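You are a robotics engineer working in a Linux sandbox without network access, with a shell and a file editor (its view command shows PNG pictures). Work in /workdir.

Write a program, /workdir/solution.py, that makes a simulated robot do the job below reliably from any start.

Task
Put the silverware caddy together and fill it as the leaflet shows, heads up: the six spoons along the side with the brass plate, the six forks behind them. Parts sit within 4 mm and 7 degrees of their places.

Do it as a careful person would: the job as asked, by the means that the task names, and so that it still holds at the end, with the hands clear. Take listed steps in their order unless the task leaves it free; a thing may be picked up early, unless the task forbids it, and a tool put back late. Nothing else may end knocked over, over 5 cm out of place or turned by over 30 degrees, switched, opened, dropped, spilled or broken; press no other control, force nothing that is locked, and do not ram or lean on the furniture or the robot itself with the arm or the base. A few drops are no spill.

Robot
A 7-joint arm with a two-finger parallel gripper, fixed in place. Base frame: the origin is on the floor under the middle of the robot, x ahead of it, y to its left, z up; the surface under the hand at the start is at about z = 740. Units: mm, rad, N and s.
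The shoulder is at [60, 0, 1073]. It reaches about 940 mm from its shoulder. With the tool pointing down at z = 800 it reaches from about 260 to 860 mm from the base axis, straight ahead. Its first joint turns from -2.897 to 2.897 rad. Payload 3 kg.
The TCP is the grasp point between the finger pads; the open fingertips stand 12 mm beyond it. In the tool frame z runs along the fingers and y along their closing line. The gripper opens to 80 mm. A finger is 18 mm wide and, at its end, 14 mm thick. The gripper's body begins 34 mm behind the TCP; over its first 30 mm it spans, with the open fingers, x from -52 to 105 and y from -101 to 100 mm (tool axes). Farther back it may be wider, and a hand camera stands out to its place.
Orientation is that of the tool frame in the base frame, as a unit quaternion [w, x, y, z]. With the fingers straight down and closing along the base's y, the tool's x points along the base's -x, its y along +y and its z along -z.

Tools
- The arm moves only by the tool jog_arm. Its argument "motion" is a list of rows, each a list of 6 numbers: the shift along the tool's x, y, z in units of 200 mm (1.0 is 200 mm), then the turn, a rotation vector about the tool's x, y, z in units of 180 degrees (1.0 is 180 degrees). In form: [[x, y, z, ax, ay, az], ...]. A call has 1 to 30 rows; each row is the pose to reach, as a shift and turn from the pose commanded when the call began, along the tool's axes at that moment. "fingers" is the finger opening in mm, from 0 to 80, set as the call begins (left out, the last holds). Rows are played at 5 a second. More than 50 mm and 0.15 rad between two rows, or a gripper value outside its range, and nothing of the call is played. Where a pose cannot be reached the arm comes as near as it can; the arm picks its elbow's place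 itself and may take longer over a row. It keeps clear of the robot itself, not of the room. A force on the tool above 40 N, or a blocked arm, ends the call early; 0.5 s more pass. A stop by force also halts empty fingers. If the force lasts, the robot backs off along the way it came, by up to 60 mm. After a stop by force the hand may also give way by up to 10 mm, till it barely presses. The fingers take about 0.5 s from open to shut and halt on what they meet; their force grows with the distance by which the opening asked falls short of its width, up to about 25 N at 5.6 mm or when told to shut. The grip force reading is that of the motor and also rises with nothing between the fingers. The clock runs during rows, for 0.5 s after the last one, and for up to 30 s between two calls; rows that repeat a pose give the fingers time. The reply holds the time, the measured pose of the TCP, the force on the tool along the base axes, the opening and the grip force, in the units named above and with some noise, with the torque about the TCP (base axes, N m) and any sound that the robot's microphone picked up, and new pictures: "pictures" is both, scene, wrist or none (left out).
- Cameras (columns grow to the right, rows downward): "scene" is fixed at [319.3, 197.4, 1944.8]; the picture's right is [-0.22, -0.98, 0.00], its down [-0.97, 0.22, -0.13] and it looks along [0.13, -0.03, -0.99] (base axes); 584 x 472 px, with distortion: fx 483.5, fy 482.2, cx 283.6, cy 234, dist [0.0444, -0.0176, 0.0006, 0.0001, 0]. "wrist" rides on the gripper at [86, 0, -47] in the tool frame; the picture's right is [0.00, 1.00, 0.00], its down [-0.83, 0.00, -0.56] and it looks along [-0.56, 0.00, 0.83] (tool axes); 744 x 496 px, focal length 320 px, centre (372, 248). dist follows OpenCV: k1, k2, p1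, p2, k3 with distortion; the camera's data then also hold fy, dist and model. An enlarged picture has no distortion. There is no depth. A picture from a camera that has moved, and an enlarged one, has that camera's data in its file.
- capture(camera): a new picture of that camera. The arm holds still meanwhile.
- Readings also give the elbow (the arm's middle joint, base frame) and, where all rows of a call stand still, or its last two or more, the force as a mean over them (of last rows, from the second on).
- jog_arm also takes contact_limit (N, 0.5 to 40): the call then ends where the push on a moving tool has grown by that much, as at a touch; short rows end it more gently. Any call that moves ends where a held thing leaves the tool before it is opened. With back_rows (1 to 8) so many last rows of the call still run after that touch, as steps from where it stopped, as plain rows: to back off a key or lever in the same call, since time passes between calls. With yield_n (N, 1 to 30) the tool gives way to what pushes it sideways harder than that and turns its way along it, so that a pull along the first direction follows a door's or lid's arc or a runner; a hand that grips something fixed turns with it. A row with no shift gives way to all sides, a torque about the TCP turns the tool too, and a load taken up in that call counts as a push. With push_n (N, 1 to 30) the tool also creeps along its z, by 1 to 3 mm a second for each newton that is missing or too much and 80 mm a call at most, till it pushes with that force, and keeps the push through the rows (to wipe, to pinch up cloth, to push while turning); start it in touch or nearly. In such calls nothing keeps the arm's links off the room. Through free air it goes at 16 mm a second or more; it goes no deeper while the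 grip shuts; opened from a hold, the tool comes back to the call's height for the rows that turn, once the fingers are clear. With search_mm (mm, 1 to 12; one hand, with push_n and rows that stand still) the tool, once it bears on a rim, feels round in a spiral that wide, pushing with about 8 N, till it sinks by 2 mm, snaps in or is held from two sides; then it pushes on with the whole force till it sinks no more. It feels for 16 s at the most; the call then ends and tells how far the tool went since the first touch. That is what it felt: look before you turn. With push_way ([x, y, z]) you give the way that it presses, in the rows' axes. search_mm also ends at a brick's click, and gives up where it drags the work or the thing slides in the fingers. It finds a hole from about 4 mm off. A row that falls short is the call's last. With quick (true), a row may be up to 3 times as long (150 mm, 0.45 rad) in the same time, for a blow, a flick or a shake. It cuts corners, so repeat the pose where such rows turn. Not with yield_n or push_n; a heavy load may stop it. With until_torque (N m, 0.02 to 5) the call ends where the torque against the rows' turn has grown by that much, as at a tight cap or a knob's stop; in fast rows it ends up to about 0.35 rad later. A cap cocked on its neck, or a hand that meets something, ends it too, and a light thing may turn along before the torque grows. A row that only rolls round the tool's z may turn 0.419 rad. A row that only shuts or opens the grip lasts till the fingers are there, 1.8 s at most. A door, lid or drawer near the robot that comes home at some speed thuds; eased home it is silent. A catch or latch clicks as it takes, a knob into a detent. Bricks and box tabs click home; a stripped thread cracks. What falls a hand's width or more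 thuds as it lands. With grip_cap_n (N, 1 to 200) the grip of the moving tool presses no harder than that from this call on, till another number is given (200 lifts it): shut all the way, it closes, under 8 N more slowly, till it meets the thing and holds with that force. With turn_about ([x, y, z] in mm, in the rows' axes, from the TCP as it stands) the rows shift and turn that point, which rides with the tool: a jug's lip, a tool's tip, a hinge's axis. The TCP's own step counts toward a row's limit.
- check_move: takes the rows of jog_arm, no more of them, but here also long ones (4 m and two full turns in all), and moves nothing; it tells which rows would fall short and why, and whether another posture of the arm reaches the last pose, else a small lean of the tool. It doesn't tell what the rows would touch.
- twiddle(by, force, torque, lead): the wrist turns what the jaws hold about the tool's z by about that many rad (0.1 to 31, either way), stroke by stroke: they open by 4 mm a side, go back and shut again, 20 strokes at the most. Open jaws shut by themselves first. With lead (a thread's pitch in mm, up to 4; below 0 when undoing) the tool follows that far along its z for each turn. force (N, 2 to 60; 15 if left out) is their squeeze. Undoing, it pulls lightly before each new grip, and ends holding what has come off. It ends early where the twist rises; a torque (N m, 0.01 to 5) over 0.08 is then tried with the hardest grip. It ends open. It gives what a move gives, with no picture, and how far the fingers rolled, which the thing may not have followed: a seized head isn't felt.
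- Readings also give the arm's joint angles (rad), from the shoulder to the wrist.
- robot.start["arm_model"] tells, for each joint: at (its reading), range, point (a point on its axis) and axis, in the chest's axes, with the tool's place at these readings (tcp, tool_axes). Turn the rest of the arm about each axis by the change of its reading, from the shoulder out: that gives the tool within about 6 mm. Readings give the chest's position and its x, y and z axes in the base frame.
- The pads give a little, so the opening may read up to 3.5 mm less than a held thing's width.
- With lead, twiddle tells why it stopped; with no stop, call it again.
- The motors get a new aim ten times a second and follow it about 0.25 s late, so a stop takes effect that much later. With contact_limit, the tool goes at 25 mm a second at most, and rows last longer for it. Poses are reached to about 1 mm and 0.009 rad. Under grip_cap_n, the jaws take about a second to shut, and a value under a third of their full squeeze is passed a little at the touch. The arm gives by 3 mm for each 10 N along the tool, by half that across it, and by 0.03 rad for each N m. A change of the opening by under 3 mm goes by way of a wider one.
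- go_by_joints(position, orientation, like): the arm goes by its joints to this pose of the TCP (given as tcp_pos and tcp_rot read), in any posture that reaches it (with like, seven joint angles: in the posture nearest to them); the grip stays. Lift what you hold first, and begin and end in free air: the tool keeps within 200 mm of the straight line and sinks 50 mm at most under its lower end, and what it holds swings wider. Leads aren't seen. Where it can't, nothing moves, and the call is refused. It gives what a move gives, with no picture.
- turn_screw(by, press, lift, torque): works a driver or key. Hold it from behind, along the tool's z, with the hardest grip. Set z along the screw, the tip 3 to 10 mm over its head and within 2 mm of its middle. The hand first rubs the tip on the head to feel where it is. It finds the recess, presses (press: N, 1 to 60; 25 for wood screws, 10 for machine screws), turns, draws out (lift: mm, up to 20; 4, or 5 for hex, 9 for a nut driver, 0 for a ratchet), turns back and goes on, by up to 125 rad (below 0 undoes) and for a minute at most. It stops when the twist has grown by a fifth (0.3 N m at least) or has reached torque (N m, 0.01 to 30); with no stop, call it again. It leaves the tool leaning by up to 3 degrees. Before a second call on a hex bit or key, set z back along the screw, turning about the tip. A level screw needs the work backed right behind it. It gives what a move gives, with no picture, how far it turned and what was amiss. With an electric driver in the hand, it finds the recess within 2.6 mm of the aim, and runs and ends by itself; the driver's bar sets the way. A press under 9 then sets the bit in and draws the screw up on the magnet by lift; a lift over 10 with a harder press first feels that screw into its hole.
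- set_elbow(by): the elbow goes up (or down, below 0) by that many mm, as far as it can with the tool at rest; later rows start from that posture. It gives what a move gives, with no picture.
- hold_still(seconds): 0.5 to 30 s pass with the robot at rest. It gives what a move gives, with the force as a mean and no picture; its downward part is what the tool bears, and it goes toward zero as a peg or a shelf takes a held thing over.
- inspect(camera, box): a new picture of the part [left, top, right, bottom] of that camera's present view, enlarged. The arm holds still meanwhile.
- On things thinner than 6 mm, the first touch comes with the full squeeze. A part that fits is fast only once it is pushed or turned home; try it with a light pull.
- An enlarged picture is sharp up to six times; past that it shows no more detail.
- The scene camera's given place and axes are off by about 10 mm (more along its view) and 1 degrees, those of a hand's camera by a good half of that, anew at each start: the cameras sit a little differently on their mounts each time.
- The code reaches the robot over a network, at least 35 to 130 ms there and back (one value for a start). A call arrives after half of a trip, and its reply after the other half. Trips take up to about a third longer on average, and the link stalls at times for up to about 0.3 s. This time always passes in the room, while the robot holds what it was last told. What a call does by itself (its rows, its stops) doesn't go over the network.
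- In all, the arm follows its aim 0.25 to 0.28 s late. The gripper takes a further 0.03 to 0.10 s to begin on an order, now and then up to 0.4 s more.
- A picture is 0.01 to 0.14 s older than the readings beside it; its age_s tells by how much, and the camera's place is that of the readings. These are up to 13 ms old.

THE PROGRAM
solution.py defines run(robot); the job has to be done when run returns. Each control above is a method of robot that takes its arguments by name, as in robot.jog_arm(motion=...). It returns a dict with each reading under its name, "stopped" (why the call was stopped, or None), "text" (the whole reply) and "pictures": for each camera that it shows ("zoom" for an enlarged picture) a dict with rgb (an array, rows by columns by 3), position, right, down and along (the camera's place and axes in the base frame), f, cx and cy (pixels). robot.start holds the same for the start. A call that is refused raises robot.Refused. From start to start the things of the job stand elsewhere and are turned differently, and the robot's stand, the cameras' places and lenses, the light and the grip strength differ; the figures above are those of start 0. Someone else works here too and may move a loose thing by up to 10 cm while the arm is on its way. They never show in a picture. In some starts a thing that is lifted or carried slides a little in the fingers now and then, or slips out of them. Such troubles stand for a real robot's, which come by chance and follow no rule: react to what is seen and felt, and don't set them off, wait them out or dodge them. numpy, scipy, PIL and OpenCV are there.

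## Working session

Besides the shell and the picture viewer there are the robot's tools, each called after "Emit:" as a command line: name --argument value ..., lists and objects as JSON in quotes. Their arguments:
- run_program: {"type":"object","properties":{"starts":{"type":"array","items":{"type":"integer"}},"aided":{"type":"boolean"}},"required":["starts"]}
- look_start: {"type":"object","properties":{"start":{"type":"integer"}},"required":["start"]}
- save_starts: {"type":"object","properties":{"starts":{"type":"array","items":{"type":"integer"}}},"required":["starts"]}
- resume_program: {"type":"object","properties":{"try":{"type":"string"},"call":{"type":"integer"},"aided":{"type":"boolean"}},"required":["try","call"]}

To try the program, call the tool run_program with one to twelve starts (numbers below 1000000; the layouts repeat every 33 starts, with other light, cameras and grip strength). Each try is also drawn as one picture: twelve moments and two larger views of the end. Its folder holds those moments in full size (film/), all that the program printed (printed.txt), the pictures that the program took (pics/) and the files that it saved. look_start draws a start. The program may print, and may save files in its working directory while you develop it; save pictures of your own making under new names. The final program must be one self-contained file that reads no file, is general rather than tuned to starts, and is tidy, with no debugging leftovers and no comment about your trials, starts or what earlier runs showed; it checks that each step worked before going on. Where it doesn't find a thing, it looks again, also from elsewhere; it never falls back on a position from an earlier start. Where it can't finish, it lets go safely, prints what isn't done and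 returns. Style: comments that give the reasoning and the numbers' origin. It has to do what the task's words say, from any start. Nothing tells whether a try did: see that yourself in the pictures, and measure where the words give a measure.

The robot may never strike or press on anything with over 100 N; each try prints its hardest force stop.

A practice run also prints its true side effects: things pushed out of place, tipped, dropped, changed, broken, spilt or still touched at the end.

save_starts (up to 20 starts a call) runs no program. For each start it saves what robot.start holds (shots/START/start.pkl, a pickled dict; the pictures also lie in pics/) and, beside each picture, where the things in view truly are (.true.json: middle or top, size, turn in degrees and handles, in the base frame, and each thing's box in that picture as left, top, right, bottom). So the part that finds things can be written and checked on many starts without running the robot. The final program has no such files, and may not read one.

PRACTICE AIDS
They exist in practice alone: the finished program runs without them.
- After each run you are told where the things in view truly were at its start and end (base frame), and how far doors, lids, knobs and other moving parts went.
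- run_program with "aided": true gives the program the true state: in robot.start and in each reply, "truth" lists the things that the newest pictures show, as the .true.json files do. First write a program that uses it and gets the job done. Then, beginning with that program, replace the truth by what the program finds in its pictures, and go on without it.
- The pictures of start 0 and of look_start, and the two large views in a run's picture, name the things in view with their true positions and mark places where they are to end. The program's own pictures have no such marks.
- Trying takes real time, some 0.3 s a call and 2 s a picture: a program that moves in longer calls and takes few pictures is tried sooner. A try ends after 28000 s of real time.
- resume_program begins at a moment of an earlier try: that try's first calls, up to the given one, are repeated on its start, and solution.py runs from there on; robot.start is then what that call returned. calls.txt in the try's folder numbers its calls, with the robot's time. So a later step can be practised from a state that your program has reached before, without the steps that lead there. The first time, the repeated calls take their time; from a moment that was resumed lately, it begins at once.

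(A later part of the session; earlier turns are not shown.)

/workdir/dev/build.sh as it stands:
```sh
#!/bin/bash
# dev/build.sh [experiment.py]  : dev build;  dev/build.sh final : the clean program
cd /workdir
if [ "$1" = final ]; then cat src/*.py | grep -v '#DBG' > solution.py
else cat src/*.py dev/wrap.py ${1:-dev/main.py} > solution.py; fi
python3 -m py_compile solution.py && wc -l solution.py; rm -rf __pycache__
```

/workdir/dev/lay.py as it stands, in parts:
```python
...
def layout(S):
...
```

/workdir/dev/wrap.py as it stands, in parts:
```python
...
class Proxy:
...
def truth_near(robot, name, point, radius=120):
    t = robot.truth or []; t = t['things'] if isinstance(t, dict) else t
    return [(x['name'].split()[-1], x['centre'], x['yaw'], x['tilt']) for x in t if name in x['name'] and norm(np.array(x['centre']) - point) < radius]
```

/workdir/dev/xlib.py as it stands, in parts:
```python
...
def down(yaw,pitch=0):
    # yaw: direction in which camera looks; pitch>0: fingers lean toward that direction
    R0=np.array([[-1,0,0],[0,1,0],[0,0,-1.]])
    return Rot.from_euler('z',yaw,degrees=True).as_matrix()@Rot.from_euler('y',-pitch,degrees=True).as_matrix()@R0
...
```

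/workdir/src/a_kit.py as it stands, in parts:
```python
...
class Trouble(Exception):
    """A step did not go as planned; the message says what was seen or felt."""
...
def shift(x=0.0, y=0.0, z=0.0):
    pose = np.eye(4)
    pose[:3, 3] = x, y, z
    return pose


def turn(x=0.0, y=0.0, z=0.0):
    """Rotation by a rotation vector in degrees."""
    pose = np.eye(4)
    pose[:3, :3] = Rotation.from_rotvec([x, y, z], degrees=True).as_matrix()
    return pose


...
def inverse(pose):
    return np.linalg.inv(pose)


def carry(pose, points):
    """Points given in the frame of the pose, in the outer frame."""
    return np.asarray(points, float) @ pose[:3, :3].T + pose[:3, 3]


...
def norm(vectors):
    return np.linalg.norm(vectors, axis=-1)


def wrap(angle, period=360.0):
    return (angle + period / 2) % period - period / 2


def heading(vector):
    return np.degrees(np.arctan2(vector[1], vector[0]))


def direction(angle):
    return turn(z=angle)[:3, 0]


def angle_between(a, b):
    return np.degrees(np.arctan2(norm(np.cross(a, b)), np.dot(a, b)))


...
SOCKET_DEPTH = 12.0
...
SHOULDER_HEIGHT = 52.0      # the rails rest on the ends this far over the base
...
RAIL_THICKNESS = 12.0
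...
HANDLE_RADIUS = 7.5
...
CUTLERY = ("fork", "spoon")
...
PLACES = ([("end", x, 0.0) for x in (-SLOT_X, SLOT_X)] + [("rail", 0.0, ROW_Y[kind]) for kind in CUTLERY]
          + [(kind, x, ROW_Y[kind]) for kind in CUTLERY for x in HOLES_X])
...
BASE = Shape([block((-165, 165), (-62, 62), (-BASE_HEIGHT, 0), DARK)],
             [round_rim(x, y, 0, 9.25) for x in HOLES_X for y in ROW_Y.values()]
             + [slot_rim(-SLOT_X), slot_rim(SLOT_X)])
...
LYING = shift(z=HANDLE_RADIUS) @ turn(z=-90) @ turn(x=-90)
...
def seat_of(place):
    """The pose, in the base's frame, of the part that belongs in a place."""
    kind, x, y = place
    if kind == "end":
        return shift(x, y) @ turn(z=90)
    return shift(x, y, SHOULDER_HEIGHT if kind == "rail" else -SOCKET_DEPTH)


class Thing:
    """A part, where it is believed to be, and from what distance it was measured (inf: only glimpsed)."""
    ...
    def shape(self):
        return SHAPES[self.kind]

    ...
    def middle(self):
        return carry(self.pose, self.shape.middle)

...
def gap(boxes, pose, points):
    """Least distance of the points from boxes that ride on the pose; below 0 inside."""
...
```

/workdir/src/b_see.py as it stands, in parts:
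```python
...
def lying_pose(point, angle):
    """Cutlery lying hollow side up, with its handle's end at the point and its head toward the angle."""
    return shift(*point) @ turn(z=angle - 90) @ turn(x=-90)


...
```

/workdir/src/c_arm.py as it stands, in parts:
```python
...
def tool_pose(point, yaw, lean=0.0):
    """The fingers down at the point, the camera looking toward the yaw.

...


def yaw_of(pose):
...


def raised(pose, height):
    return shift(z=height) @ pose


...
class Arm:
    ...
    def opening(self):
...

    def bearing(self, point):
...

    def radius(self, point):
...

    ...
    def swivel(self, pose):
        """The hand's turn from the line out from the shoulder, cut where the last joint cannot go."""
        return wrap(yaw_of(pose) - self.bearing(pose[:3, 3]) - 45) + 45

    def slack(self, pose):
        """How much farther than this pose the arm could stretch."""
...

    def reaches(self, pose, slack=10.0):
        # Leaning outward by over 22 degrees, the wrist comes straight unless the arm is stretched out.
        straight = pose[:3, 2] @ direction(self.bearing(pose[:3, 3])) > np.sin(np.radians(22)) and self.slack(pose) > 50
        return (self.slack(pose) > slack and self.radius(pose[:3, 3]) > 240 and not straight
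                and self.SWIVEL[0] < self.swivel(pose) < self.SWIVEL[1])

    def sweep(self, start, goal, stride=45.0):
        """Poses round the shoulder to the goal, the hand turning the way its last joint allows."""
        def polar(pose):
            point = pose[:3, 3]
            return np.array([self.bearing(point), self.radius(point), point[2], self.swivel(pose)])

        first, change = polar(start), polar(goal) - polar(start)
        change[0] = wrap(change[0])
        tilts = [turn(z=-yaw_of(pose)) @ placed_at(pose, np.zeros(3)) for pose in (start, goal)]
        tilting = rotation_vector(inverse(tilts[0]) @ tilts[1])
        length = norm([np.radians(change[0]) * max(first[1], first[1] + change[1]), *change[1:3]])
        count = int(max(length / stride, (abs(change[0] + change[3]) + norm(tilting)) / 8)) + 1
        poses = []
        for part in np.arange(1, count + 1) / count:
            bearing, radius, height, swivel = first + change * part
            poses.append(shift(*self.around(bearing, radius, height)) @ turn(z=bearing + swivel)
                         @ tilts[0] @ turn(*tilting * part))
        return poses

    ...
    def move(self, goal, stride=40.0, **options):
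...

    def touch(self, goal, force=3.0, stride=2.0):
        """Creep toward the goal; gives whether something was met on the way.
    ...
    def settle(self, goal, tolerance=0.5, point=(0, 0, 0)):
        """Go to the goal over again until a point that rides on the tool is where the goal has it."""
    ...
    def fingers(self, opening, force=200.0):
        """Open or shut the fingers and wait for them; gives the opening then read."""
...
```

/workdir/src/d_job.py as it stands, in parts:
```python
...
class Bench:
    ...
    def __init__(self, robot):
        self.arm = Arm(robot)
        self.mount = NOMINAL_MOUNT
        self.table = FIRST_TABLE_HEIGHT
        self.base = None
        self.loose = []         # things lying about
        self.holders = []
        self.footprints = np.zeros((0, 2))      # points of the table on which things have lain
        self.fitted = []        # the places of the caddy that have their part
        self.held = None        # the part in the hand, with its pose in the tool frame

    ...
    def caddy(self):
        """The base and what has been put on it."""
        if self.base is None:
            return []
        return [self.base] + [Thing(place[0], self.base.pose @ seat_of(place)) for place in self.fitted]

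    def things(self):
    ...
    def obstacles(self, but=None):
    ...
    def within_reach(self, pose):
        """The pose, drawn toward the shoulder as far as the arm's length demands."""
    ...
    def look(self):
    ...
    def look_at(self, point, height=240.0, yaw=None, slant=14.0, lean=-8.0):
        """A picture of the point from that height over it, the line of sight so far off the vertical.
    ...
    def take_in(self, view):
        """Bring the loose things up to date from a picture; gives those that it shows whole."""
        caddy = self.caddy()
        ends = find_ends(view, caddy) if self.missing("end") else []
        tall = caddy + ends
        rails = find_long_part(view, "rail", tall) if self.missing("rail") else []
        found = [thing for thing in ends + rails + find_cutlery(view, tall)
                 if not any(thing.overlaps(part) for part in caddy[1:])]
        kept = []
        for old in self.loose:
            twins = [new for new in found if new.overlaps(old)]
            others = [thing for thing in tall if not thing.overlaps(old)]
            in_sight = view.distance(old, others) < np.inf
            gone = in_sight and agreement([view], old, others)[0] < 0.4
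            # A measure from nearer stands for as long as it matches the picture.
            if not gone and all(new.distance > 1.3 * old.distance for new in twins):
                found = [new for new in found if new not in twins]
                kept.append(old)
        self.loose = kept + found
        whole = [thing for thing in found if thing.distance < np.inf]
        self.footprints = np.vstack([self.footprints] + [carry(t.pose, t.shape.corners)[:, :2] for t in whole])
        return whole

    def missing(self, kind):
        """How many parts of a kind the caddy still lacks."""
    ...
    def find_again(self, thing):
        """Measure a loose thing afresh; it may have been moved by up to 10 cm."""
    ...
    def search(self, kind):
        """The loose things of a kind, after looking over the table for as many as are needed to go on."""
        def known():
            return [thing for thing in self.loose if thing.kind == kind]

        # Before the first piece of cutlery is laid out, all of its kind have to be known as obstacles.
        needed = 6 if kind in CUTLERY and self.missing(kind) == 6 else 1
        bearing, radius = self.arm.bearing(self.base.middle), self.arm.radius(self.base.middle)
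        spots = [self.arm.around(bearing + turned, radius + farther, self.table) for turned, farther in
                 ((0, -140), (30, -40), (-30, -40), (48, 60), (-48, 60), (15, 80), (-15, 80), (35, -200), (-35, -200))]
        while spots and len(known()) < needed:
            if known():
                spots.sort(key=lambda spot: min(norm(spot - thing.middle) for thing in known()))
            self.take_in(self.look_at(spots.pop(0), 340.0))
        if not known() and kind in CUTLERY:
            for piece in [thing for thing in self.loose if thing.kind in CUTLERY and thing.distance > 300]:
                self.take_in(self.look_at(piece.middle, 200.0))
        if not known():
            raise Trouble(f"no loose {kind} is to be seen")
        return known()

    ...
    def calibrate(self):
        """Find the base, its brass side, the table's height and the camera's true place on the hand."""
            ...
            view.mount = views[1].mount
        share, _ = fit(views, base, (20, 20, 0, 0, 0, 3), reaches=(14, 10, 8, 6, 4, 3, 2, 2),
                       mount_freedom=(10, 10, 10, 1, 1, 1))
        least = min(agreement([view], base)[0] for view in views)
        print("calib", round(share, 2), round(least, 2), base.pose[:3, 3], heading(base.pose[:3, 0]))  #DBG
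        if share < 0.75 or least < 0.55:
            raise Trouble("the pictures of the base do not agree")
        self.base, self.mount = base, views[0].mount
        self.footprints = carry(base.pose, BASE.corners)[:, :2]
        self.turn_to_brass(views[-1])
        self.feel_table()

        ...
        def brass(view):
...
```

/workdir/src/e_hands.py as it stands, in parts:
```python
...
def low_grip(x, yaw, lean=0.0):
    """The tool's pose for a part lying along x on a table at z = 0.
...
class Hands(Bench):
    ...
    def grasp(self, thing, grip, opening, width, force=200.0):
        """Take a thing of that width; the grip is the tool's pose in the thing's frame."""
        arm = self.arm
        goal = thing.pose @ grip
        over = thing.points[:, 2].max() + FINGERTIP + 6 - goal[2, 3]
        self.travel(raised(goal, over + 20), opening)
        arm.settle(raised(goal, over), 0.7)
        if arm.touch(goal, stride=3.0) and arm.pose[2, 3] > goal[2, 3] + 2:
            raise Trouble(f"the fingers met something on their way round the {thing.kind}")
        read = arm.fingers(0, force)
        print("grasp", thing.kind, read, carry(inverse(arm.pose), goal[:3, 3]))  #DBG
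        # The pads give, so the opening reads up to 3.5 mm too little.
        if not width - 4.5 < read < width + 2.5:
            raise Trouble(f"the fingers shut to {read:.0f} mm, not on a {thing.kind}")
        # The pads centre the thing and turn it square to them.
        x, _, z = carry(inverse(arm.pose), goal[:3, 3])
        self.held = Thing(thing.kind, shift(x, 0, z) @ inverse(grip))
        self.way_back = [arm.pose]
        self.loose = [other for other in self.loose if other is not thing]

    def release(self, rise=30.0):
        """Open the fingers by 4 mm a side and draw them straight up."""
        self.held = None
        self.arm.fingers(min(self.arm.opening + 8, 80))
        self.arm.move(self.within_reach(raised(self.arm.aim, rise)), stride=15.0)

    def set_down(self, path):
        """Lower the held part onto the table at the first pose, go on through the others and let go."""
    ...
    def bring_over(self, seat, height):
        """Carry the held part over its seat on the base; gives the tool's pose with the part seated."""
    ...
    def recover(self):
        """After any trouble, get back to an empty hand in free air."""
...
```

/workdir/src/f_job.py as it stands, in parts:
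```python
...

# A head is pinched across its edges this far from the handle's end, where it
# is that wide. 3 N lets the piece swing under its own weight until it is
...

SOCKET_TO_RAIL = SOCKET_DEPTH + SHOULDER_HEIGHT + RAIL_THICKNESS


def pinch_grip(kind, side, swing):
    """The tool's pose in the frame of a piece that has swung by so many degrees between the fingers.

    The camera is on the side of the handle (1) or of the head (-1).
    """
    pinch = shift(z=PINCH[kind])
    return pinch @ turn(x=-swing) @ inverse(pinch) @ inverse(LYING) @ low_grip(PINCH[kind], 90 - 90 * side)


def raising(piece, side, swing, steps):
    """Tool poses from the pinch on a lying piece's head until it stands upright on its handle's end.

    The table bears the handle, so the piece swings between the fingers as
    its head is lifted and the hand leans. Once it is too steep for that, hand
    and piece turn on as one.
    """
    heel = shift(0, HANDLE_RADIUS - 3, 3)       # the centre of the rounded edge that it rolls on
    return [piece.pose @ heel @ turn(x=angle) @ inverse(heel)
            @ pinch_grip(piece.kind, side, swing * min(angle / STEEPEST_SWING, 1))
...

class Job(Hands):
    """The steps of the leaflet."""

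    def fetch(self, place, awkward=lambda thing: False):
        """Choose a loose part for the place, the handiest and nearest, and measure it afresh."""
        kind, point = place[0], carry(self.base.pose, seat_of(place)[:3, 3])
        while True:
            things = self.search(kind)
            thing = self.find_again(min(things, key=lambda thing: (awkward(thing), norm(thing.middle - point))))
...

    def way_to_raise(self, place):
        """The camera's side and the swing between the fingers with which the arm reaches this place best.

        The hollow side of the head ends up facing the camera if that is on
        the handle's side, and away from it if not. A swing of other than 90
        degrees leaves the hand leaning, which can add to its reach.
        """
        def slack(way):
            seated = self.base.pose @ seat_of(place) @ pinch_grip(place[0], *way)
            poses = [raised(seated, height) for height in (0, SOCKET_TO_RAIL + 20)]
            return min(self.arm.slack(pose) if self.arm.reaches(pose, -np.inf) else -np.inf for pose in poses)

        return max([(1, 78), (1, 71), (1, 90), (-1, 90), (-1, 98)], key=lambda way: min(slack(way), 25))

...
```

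View /workdir/dev/m.png

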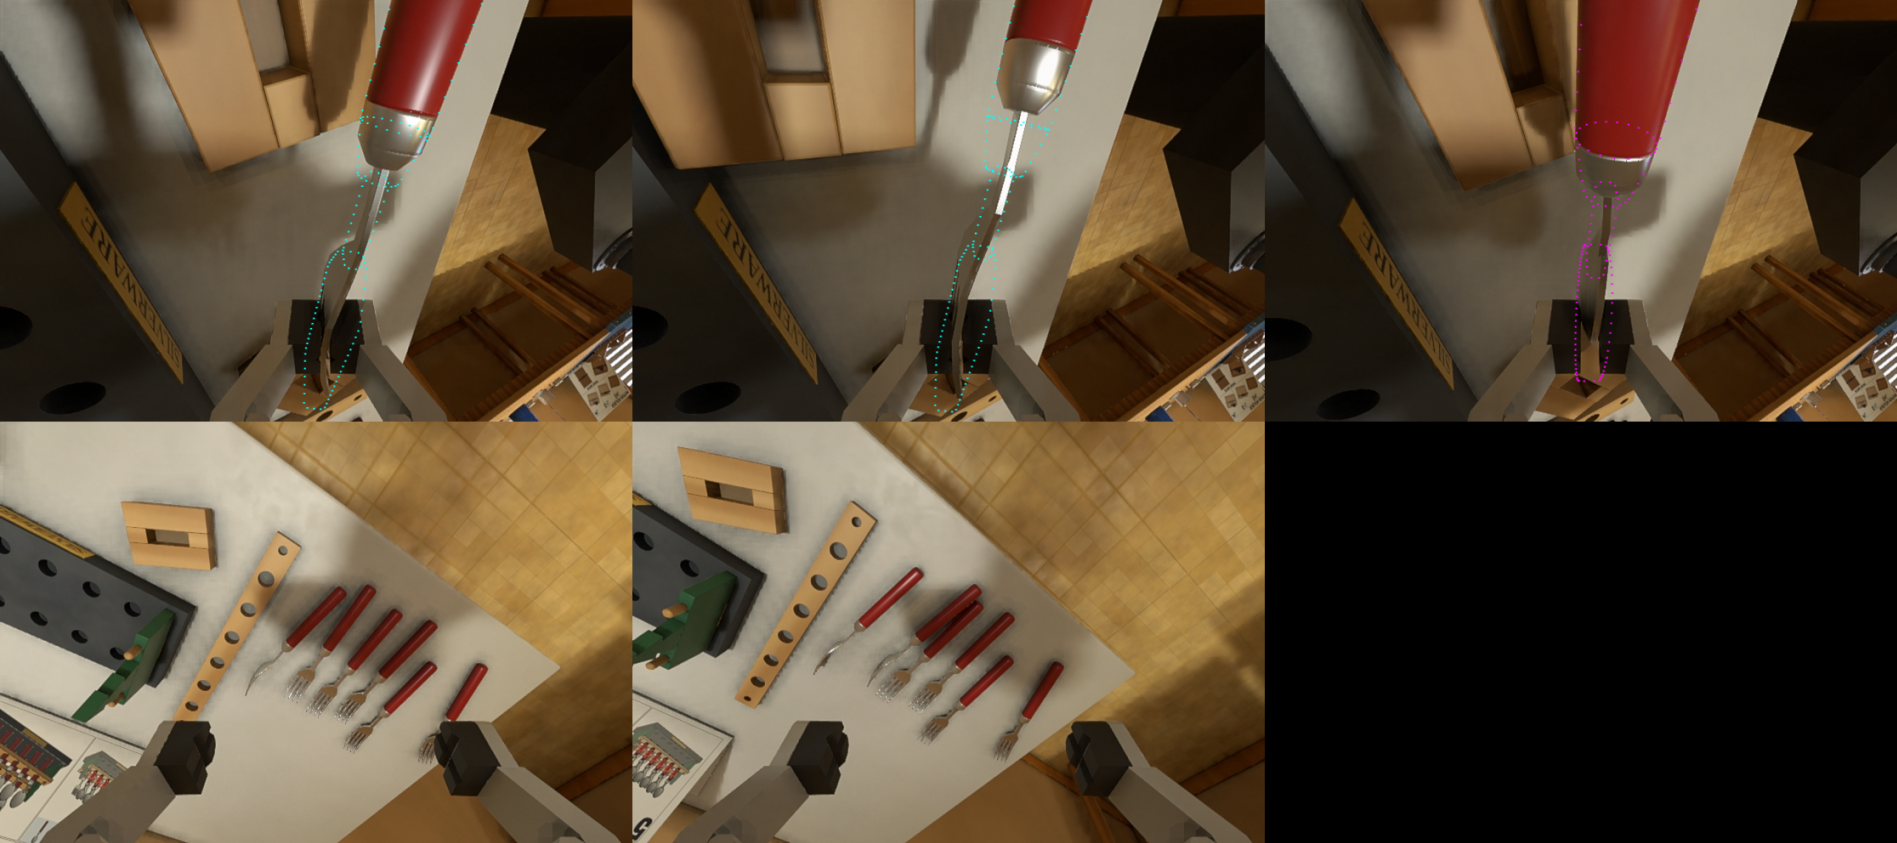

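```bash
cd /workdir && cp -r src dev/src_pinch && python3 - <<'EOF'
p='src/c_arm.py'; s=open(p).read()
s=s.replace('''def raised(pose, height):''','''def is_level(pose):
    """Whether the fingers point more sideways than down."""
    return pose[2, 2] > -0.6


def raised(pose, height):''')
s=s.replace('''        return wrap(yaw_of(pose) - self.bearing(pose[:3, 3]) - 45) + 45
''','''        middle = 0 if is_level(pose) else 45
        return wrap(yaw_of(pose) - self.bearing(pose[:3, 3]) - middle) + middle

    def offline(self, pose):
        """How far to the side the axis of a level hand passes the shoulder."""
        return abs(carry(inverse(pose), self.shoulder)[1])
''')
s=s.replace('''    def reaches(self, pose, slack=10.0):
''','''    def reaches(self, pose, slack=10.0):
        if is_level(pose):
            # Joint 5 ends 16 degrees short of a half turn, so no posture
            # serves if the hand's axis passes within 110 mm of the shoulder.
            return self.slack(pose) > slack and self.offline(pose) > 200
''')
s=s.replace('''        first, change = polar(start), polar(goal) - polar(start)
''','''        if is_level(start) != is_level(goal):
            # The wrist only comes level while the fingers point across the arm.
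            across = np.clip(self.swivel(start if is_level(start) else goal), -90, 90)
            point = (start[:3, 3] + goal[:3, 3]) / 2
            halfway = tool_pose(point, self.bearing(point) + across, -45)
            return self.arc(start, halfway, stride) + self.arc(halfway, goal, stride)
        return self.arc(start, goal, stride)

    def arc(self, start, goal, stride):
        def polar(pose):
            point = pose[:3, 3]
            return np.array([self.bearing(point), self.radius(point), point[2], self.swivel(pose)])

        first, change = polar(start), polar(goal) - polar(start)
''')
s=s.replace('''its last joint allows."""
        def polar(pose):
            point = pose[:3, 3]
            return np.array([self.bearing(point), self.radius(point), point[2], self.swivel(pose)])

''','''its last joint allows."""
''')
open(p,'w').write(s)

p='src/d_job.py'; s=open(p).read()
s=s.replace('''        self.footprints = np.zeros((0, 2))      # points of the table on which things have lain
''','''        self.vacated = []       # poses of a lying piece on table that has been cleared
        self.staged = None      # a piece that stands in the caddy on its way to its place
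''')
s=s.replace('''        return [self.base] + [Thing(place[0], self.base.pose @ seat_of(place)) for place in self.fitted]
''','''        seats = [(place[0], seat_of(place)) for place in self.fitted] + [self.staged] * bool(self.staged)
        return [self.base] + [Thing(kind, self.base.pose @ seat) for kind, seat in seats]
''')
s=s.replace('''        whole = [thing for thing in found if thing.distance < np.inf]
        self.footprints = np.vstack([self.footprints] + [carry(t.pose, t.shape.corners)[:, :2] for t in whole])
        return whole
''','''        return [thing for thing in found if thing.distance < np.inf]
''')
s=s.replace('''        self.footprints = carry(base.pose, BASE.corners)[:, :2]
''','')
s=s.replace('''        # Before the first piece of cutlery is laid out, all of its kind have to be known as obstacles.
        needed = 6 if kind in CUTLERY and self.missing(kind) == 6 else 1
''','')
s=s.replace("while spots and len(known()) < needed:\n            if known():\n                spots.sort(key=lambda spot: min(norm(spot - thing.middle) for thing in known()))\n","while spots and not known():\n")
open(p,'w').write(s)

p='src/e_hands.py'; s=open(p).read()
s=s.replace('''        self.way_back = [arm.pose]
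''','''        self.way_back = [arm.pose]
        if thing.kind == "rail" or thing.kind in CUTLERY and abs(thing.pose[2, 2]) < 0.5:
            self.vacated.append(thing)
''')
s=s.replace('''    def release(self, rise=30.0):
        """Open the fingers by 4 mm a side and draw them straight up."""
        self.held = None
        self.arm.fingers(min(self.arm.opening + 8, 80))
        self.arm.move(self.within_reach(raised(self.arm.aim, rise)), stride=15.0)
''','''    def release(self, back=30.0, wider=8.0):
        """Open the fingers a little and draw them back."""
        self.held = None
        self.arm.fingers(min(self.arm.opening + wider, 80))
        self.arm.move(self.within_reach(self.arm.aim @ shift(z=-back)), stride=15.0)
''')
open(p,'w').write(s)

p='src/f_job.py'; s=open(p).read()
a=s.index("# A head is pinched"); b=s.index("class Job")
s=s[:a]+'''SOCKET_TO_RAIL = SOCKET_DEPTH + SHOULDER_HEIGHT + RAIL_THICKNESS

# A head is taken by its flat faces this far from the handle's end, which keeps
# the gripper's body 5 mm over the tips of the others. There the faces lean
# toward the hollow side by so many degrees, and the fingers read that opening.
HEAD_HEIGHT = {"fork": 167.0, "spoon": 165.0}
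HEAD_SLOPE = {"fork": 11.3, "spoon": 4.4}
HEAD_THICKNESS = {"fork": 5.5, "spoon": 8.0}


def head_grips(kind):
    """The tool's two poses on the head of a standing piece, in the piece's frame."""
    return [shift(z=HEAD_HEIGHT[kind]) @ turn(x=HEAD_SLOPE[kind]) @ tool_pose([0, 0, 0], yaw) for yaw in (0, 180)]


def handle_grip(along, yaw=180, lean=0.0):
    """The tool's pose on the handle of a lying piece, in the piece's frame; at 180 the camera is over the head."""
    return inverse(LYING) @ low_grip(along, yaw, lean)


'''+s[b:]
a=s.index("    def way_to_raise")
s=s[:a]+'''    def staging(self, kind, hole, grip):
        """How well a level hand can stand a piece in this hole, and the piece's pose on the base for that.

        The hand comes from the piece's hollow side, so turning the piece in
        its hole chooses the hand's direction.
        """
        def merit(seat):
            goal = self.base.pose @ seat @ grip
            room = self.room([raised(goal, height) for height in (10, 50, SOCKET_TO_RAIL + 15)], 24)
            return min(room, 8) + min(self.arm.offline(goal), 350) / 50

        seat = max((seat_of((kind, *hole[1:])) @ turn(z=angle) for angle in range(0, 360, 8)), key=merit)
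        return merit(seat), seat

    def lifting_grip(self, piece, but=None):
        """The grip with which a lying piece can be stood up, or None if it lies out of reach for that.

        The fingers have to stay above the rail, so they go on the top of the
        handle; and the camera has to end up on top, so it is over the head.
        """
        for along, lean in ((90, 10), (90, 0), (85, 0)):
            pose = piece.pose @ handle_grip(along, lean=lean)
            if self.room([pose, raised(pose, 40)], 24, but or piece) > 1:
                return handle_grip(along, lean=lean)
        return None

    def bring_near(self, piece):
        """Lay a piece down on a place that has been cleared, where the hand can take it up properly.

        Leaning, and nearer to the handle's end, the hand reaches farther.
        The camera would touch the table at a lean of 22 degrees.
        """
        def ease(grip, pose):
            return min(self.room([pose @ grip, raised(pose @ grip, 40)], 24, piece), 2.5)

        options = itertools.product((80, 50, 20), (0, 180), (0, 10, 20, -15, -30))
        grips = sorted(((2 * ease(handle_grip(*option), piece.pose) - abs(option[2]) / 30 + option[0] / 60, option)
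                        for option in options), reverse=True)
        spots = []
        for old in self.vacated:
            along = heading(old.pose[:3, 0 if old.kind == "rail" else 2])
            for way in (along, along + 180):
                end = np.append(old.middle[:2], self.table + HANDLE_RADIUS) - 95 * direction(way)
                spots.append(Thing(piece.kind, lying_pose(end, way)))
        spots.sort(key=lambda spot: norm(spot.middle - piece.middle) + angle_between(spot.pose[:3, 2], piece.pose[:3, 2]))
        outline, points = np.array([[piece.shape.low, piece.shape.high]]), self.obstacles(piece)
        spots = [spot for spot in spots if gap(outline, spot.pose, points) > 10 and self.lifting_grip(spot, piece) is not None]
        for (_, option), spot in itertools.product(grips, spots):
            grip = handle_grip(*option)
            if ease(grip, piece.pose) > 0 and ease(grip, spot.pose) > 2:
                print("bring near", piece.middle, "to", spot.middle, option)  #DBG
                self.grasp(piece, grip, 24, 2 * HANDLE_RADIUS)
                self.arm.move(raised(self.arm.aim, 25), stride=10.0)
                return self.find_again(self.set_down([spot.pose @ inverse(self.held.pose)]))
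        raise Trouble(f"the {piece.kind} cannot be brought within reach")

    def lower_into_hole(self, goal, short):
        """Lower the held piece through the rail until it is so many mm short of the socket's floor."""
        arm = self.arm
        arm.settle(raised(goal, SOCKET_TO_RAIL + 5), 0.7, self.held.pose[:3, 3])
        touched = arm.touch(raised(goal, short), 3.0, 4.0)
        print("in", short, touched, arm.pose[:3, 3] - goal[:3, 3], arm.reading["contact_force"], arm.reading["torque"], np.degrees(arm.reading["joint angles"]).round())  #DBG
        if arm.pose[2, 3] > goal[2, 3] + max(short + 2.5, 6):
            raise Trouble(f"the {self.held.kind} does not go into the hole")

    def stand_up(self, place, hole):
        """Take a lying piece by its handle and stand it in the hole."""
        kind = place[0]
        piece = self.fetch(place, lambda thing: self.lifting_grip(thing) is None)
        if self.lifting_grip(piece) is None:
            piece = self.bring_near(piece)
        grip = self.lifting_grip(piece)
        if grip is None:
            raise Trouble(f"there is no room for the hand at the {kind}")
        merit, seat = self.staging(kind, hole, grip)
        print("stand", kind, piece.middle, grip[:3, 3], merit, heading(seat[:3, 0]))  #DBG
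        self.grasp(piece, grip, 24, 2 * HANDLE_RADIUS)
        self.arm.move(raised(self.arm.aim, 25), stride=10.0)
        goal = self.bring_over(seat, SOCKET_TO_RAIL + 15)
        # The fingers stop 5 mm over the rail, with the handle's end well inside its socket.
        self.lower_into_hole(goal, 93 - carry(inverse(self.held.pose), [0, 0, 6])[2])
        self.release(40)
        self.staged = kind, seat

    def move_over(self, place):
        """Take the piece that was stood up by its head, and set it in its place facing the brass."""
        arm, piece, seat = self.arm, self.caddy()[-1], seat_of(place)

        def merit(grip):
            poses = [piece.pose @ grip, self.base.pose @ seat @ grip]
            return min(min(arm.swivel(pose) - arm.SWIVEL[0], arm.SWIVEL[1] - arm.swivel(pose)) for pose in poses)

        grip = max(head_grips(piece.kind), key=merit)
        self.grasp(piece, grip, 34, HEAD_THICKNESS[piece.kind])
        print("pinch", merit(grip), arm.reading["contact_force"], arm.reading["torque"], np.degrees(arm.reading["joint angles"]).round())  #DBG
        self.staged = None
        self.look()  #DBG
        arm.move(raised(arm.aim, SOCKET_TO_RAIL + 15), stride=8.0)
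        self.lower_into_hole(self.bring_over(seat, SOCKET_TO_RAIL + 15), 1)
        self.release(45, 14)
        self.fitted.append(place)
'''
open(p,'w').write(s)
EOF
cat > dev/e9.py <<'EOF'
def run(robot):
    robot=Proxy(robot); b=Job(robot)
    try:
        b.calibrate(); yaw=heading(b.base.pose[:3,0])
        for p in PLACES[:4]: {'end':b.fit_end,'rail':b.fit_rail}[p[0]](p)
        holes=[p for p in PLACES[4:] if abs(p[1])>100]
        hole=max(holes,key=lambda h:b.staging('spoon',h,handle_grip(90))[0]-b.arm.radius(carry(b.base.pose,[*h[1:],0]))/100); print('hole',hole,[b.staging('spoon',h,handle_grip(90))[0] for h in holes])
        for p in [p for p in PLACES[4:] if p!=hole]+[hole]:
            for k in range(2):
                try:
                    if not b.staged: b.stand_up(p,hole)
                    b.look(); t=b.caddy()[-1]; print('staged',truth_near(robot,p[0],t.middle,30),t.middle,heading(t.pose[:3,0]))
                    b.move_over(p)
                    break
                except Trouble as e:
                    print('TROUBLE',p,e); b.look(); b.recover(); b.staged=None
            else: break
            t=b.caddy()[-1]; b.look_at(carry(t.pose,[0,0,120]),170.,None,35,5)
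            print('truth',truth_near(robot,p[0],t.middle,30),t.middle,yaw,b.arm.reading['elbow'])
    except Exception: print(traceback.format_exc())
EOF
cat > dev/sim.py <<'EOF'
__name__='x'
exec(open('/workdir/dev/lay.py').read())
_p=print
for S in map(int,sys.argv[1:]):
    j=layout(S); out=[]; t0=time.time()
    print=lambda *a:None
    for place in PLACES[:4]:
        k=place[0]; t=[t for t in j.loose if t.kind==k][0]; j.loose.remove(t); j.fitted.append(place)
        if k=='end': j.holders.append(Thing('holder',t.pose))
        else: j.vacated.append(t)
    holes=[p for p in PLACES[4:] if abs(p[1])>100]
    ms=[j.staging('spoon',h,handle_grip(90)) for h in holes]; out.append(str([(round(m,1),round(heading(s[:3,0]))) for m,s in ms]))
    hole=max(holes,key=lambda h:j.staging('spoon',h,handle_grip(90))[0]-j.arm.radius(carry(j.base.pose,[*h[1:],0]))/100)
    for place in [p for p in PLACES[4:] if p!=hole]+[hole]:
        k=place[0]; point=carry(j.base.pose,seat_of(place)[:3,3]); th=[t for t in j.loose if t.kind==k]
        if th:
            t=min(th,key=lambda t:(j.lifting_grip(t) is None,norm(t.middle-point))); g=j.lifting_grip(t); o=k[0]
            if g is None:
                def fake(piece,grip,*a): raise KeyError(grip[2,3])
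                j.grasp=fake
                try: j.bring_near(t)
                except KeyError as e: o+='>%.0f'%e.args[0]
                except Trouble: o+='FAIL'
                g=handle_grip(90)
            j.loose.remove(t); j.vacated.append(t)
        else: o='-'
        m,s=j.staging(k,hole,g)
        hg=[min(j.arm.slack(raised(j.base.pose@q@h,r)) if j.arm.reaches(j.base.pose@q@h,-99) else -999 for q in (s,seat_of(place)) for r in (0,91)) for h in head_grips(k)]
        out.append(o+':%.0f/%.0f/%.0f'%(m,heading(s[:3,0]),max(hg))); j.fitted.append(place)
    _p(S,'%.0fs'%(time.time()-t0),' '.join(out))
EOF
sed -i '/j.footprints/d' dev/lay.py; dev/build.sh dev/e9.py; (python3 dev/sim.py 0 1 2 3 4 5 & python3 dev/sim.py 6 7 8 9 10 11; wait) | sed 's/np.float64//g'
```

```text
1534 solution.py
0 31s [(-2.0, 128), (-2.0, 120), (15.0, -16), ((10.0), 24)] f:15/-24/198 f:15/-24/213 f:15/-24/226 f:15/-24/235 f>80:15/-16/240 f>20:15/-16/243 s:15/-24/231 s>80:9/-24/231 s>80:9/-24/231 s>80:9/-24/231 s>80:9/-24/231 -:9/-24/231
1 29s [(-3.3, -88), (-3.3, 88), ((13.1), -16), ((13.3), 16)] f:15/24/193 f:15/24/199 f:15/24/202 f:15/24/201 f:15/24/198 f:15/24/191 s>50:13/16/229 s>80:13/16/229 s>80:13/16/229 s>80:13/16/229 s>80:13/16/229 -:8/24/228
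2 21s [(-12.3, -16), (-8.7, 72), ((14.7), -16), ((13.2), 16)] f:15/-24/55 f:15/-24/62 f:15/-24/67 f:15/-24/69 f:15/-24/69 f>80:15/-16/66 s>80:15/-16/94 s>80:9/-24/92 s>80:9/-24/92 s>80:9/-24/92 s>80:9/-24/92 -:9/-24/92
3 23s [(-5.2, -80), (-3.3, 88), ((14.1), -16), ((13.0), 16)] f:15/-24/127 f:15/-24/135 f:15/-24/139 f:15/-24/141 f:14/-16/141 f>80:14/-16/137 s:15/-24/164 s>80:9/-24/164 s>80:9/-24/164 s>80:9/-24/164 s>80:9/-24/164 -:9/-24/164
4 22s [(-5.2, -80), (-5.2, 80), ((13.8), -16), ((13.5), 16)] f:15/-24/113 f:15/-24/120 f:15/-24/123 f:15/-24/123 f:15/-24/121 f>80:14/-16/116 s>80:14/-16/152 s>80:9/-24/151 s>80:9/-24/151 s>80:9/-24/151 s>80:9/-24/151 -:9/-24/151
5 21s [(-12.3, -16), (-5.2, 80), (15.0, -16), ((12.1), 16)] f:15/-24/65 f:15/-24/75 f:15/-24/83 f:15/-24/89 f:15/-24/92 f:12/-8/92 s:15/-24/101 s>80:9/-24/101 s>80:9/-24/101 s>80:9/-24/101 s>80:9/-24/101 -:9/-24/101
6 25s [(-2.0, -120), (-12.1, 8), ((5.3), -32), (15.0, 8)] f:15/8/179 f:15/8/179 f:15/8/173 f:15/8/159 f:15/8/143 f>50:15/8/124 s:15/8/158 s>80:15/8/158 s>80:15/8/158 s>80:15/8/158 s>80:15/8/158 -:9/24/155
7 33s [(-5.2, -80), (-5.2, 80), ((13.6), -16), ((13.8), 16)] f:15/24/103 f:15/24/109 f:15/24/111 f:15/24/111 f:15/24/108 f>80:14/16/102 s:15/24/139 s>80:14/16/141 s>80:14/16/141 s>80:14/16/141 s>80:14/16/141 -:9/24/139
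8 31s [(-8.7, -72), (-5.2, 80), ((14.2), -16), ((13.2), 16)] f:15/-24/96 f:15/-24/103 f:15/-24/108 f:15/-24/109 f:14/-16/108 f>80:14/-16/104 s>80:14/-16/135 s>80:9/-24/133 s>80:9/-24/133 s>80:9/-24/133 s>80:9/-24/133 -:9/-24/133
9 23s [(-5.2, -80), (-3.3, 88), (15.0, -16), ((10.1), 24)] f:15/-24/148 f:15/-24/163 f:15/-24/176 f:15/-24/185 f:15/-24/192 f>80:15/-16/196 s:15/-24/181 s>80:9/-24/181 s>80:9/-24/181 s>80:9/-24/181 s>80:9/-24/181 -:9/-24/181
10 18s [(-12.1, -8), (-3.3, 88), (15.0, -16), ((5.8), 32)] f:15/-24/65 f:15/-24/83 f:15/-24/98 f:15/-24/111 f:15/-24/114 f>20:15/-16/118 s:15/-24/98 s>80:9/-24/98 s>80:9/-24/98 s>80:9/-24/98 s>80:9/-24/98 -:9/-24/98
11 33s [(15.0, -160), ((7.7), 152), (-2.0, 48), (-2.0, 56)] f:15/-160/191 f:14/-152/203 f:14/-152/213 f:14/-152/220 f:14/-152/223 s>80:13/-160/141 s>80:13/-160/155 s>80:13/-160/167 s>80:13/-160/176 s>80:13/-160/183 -:13/-160/186 f:14/-152/176
```

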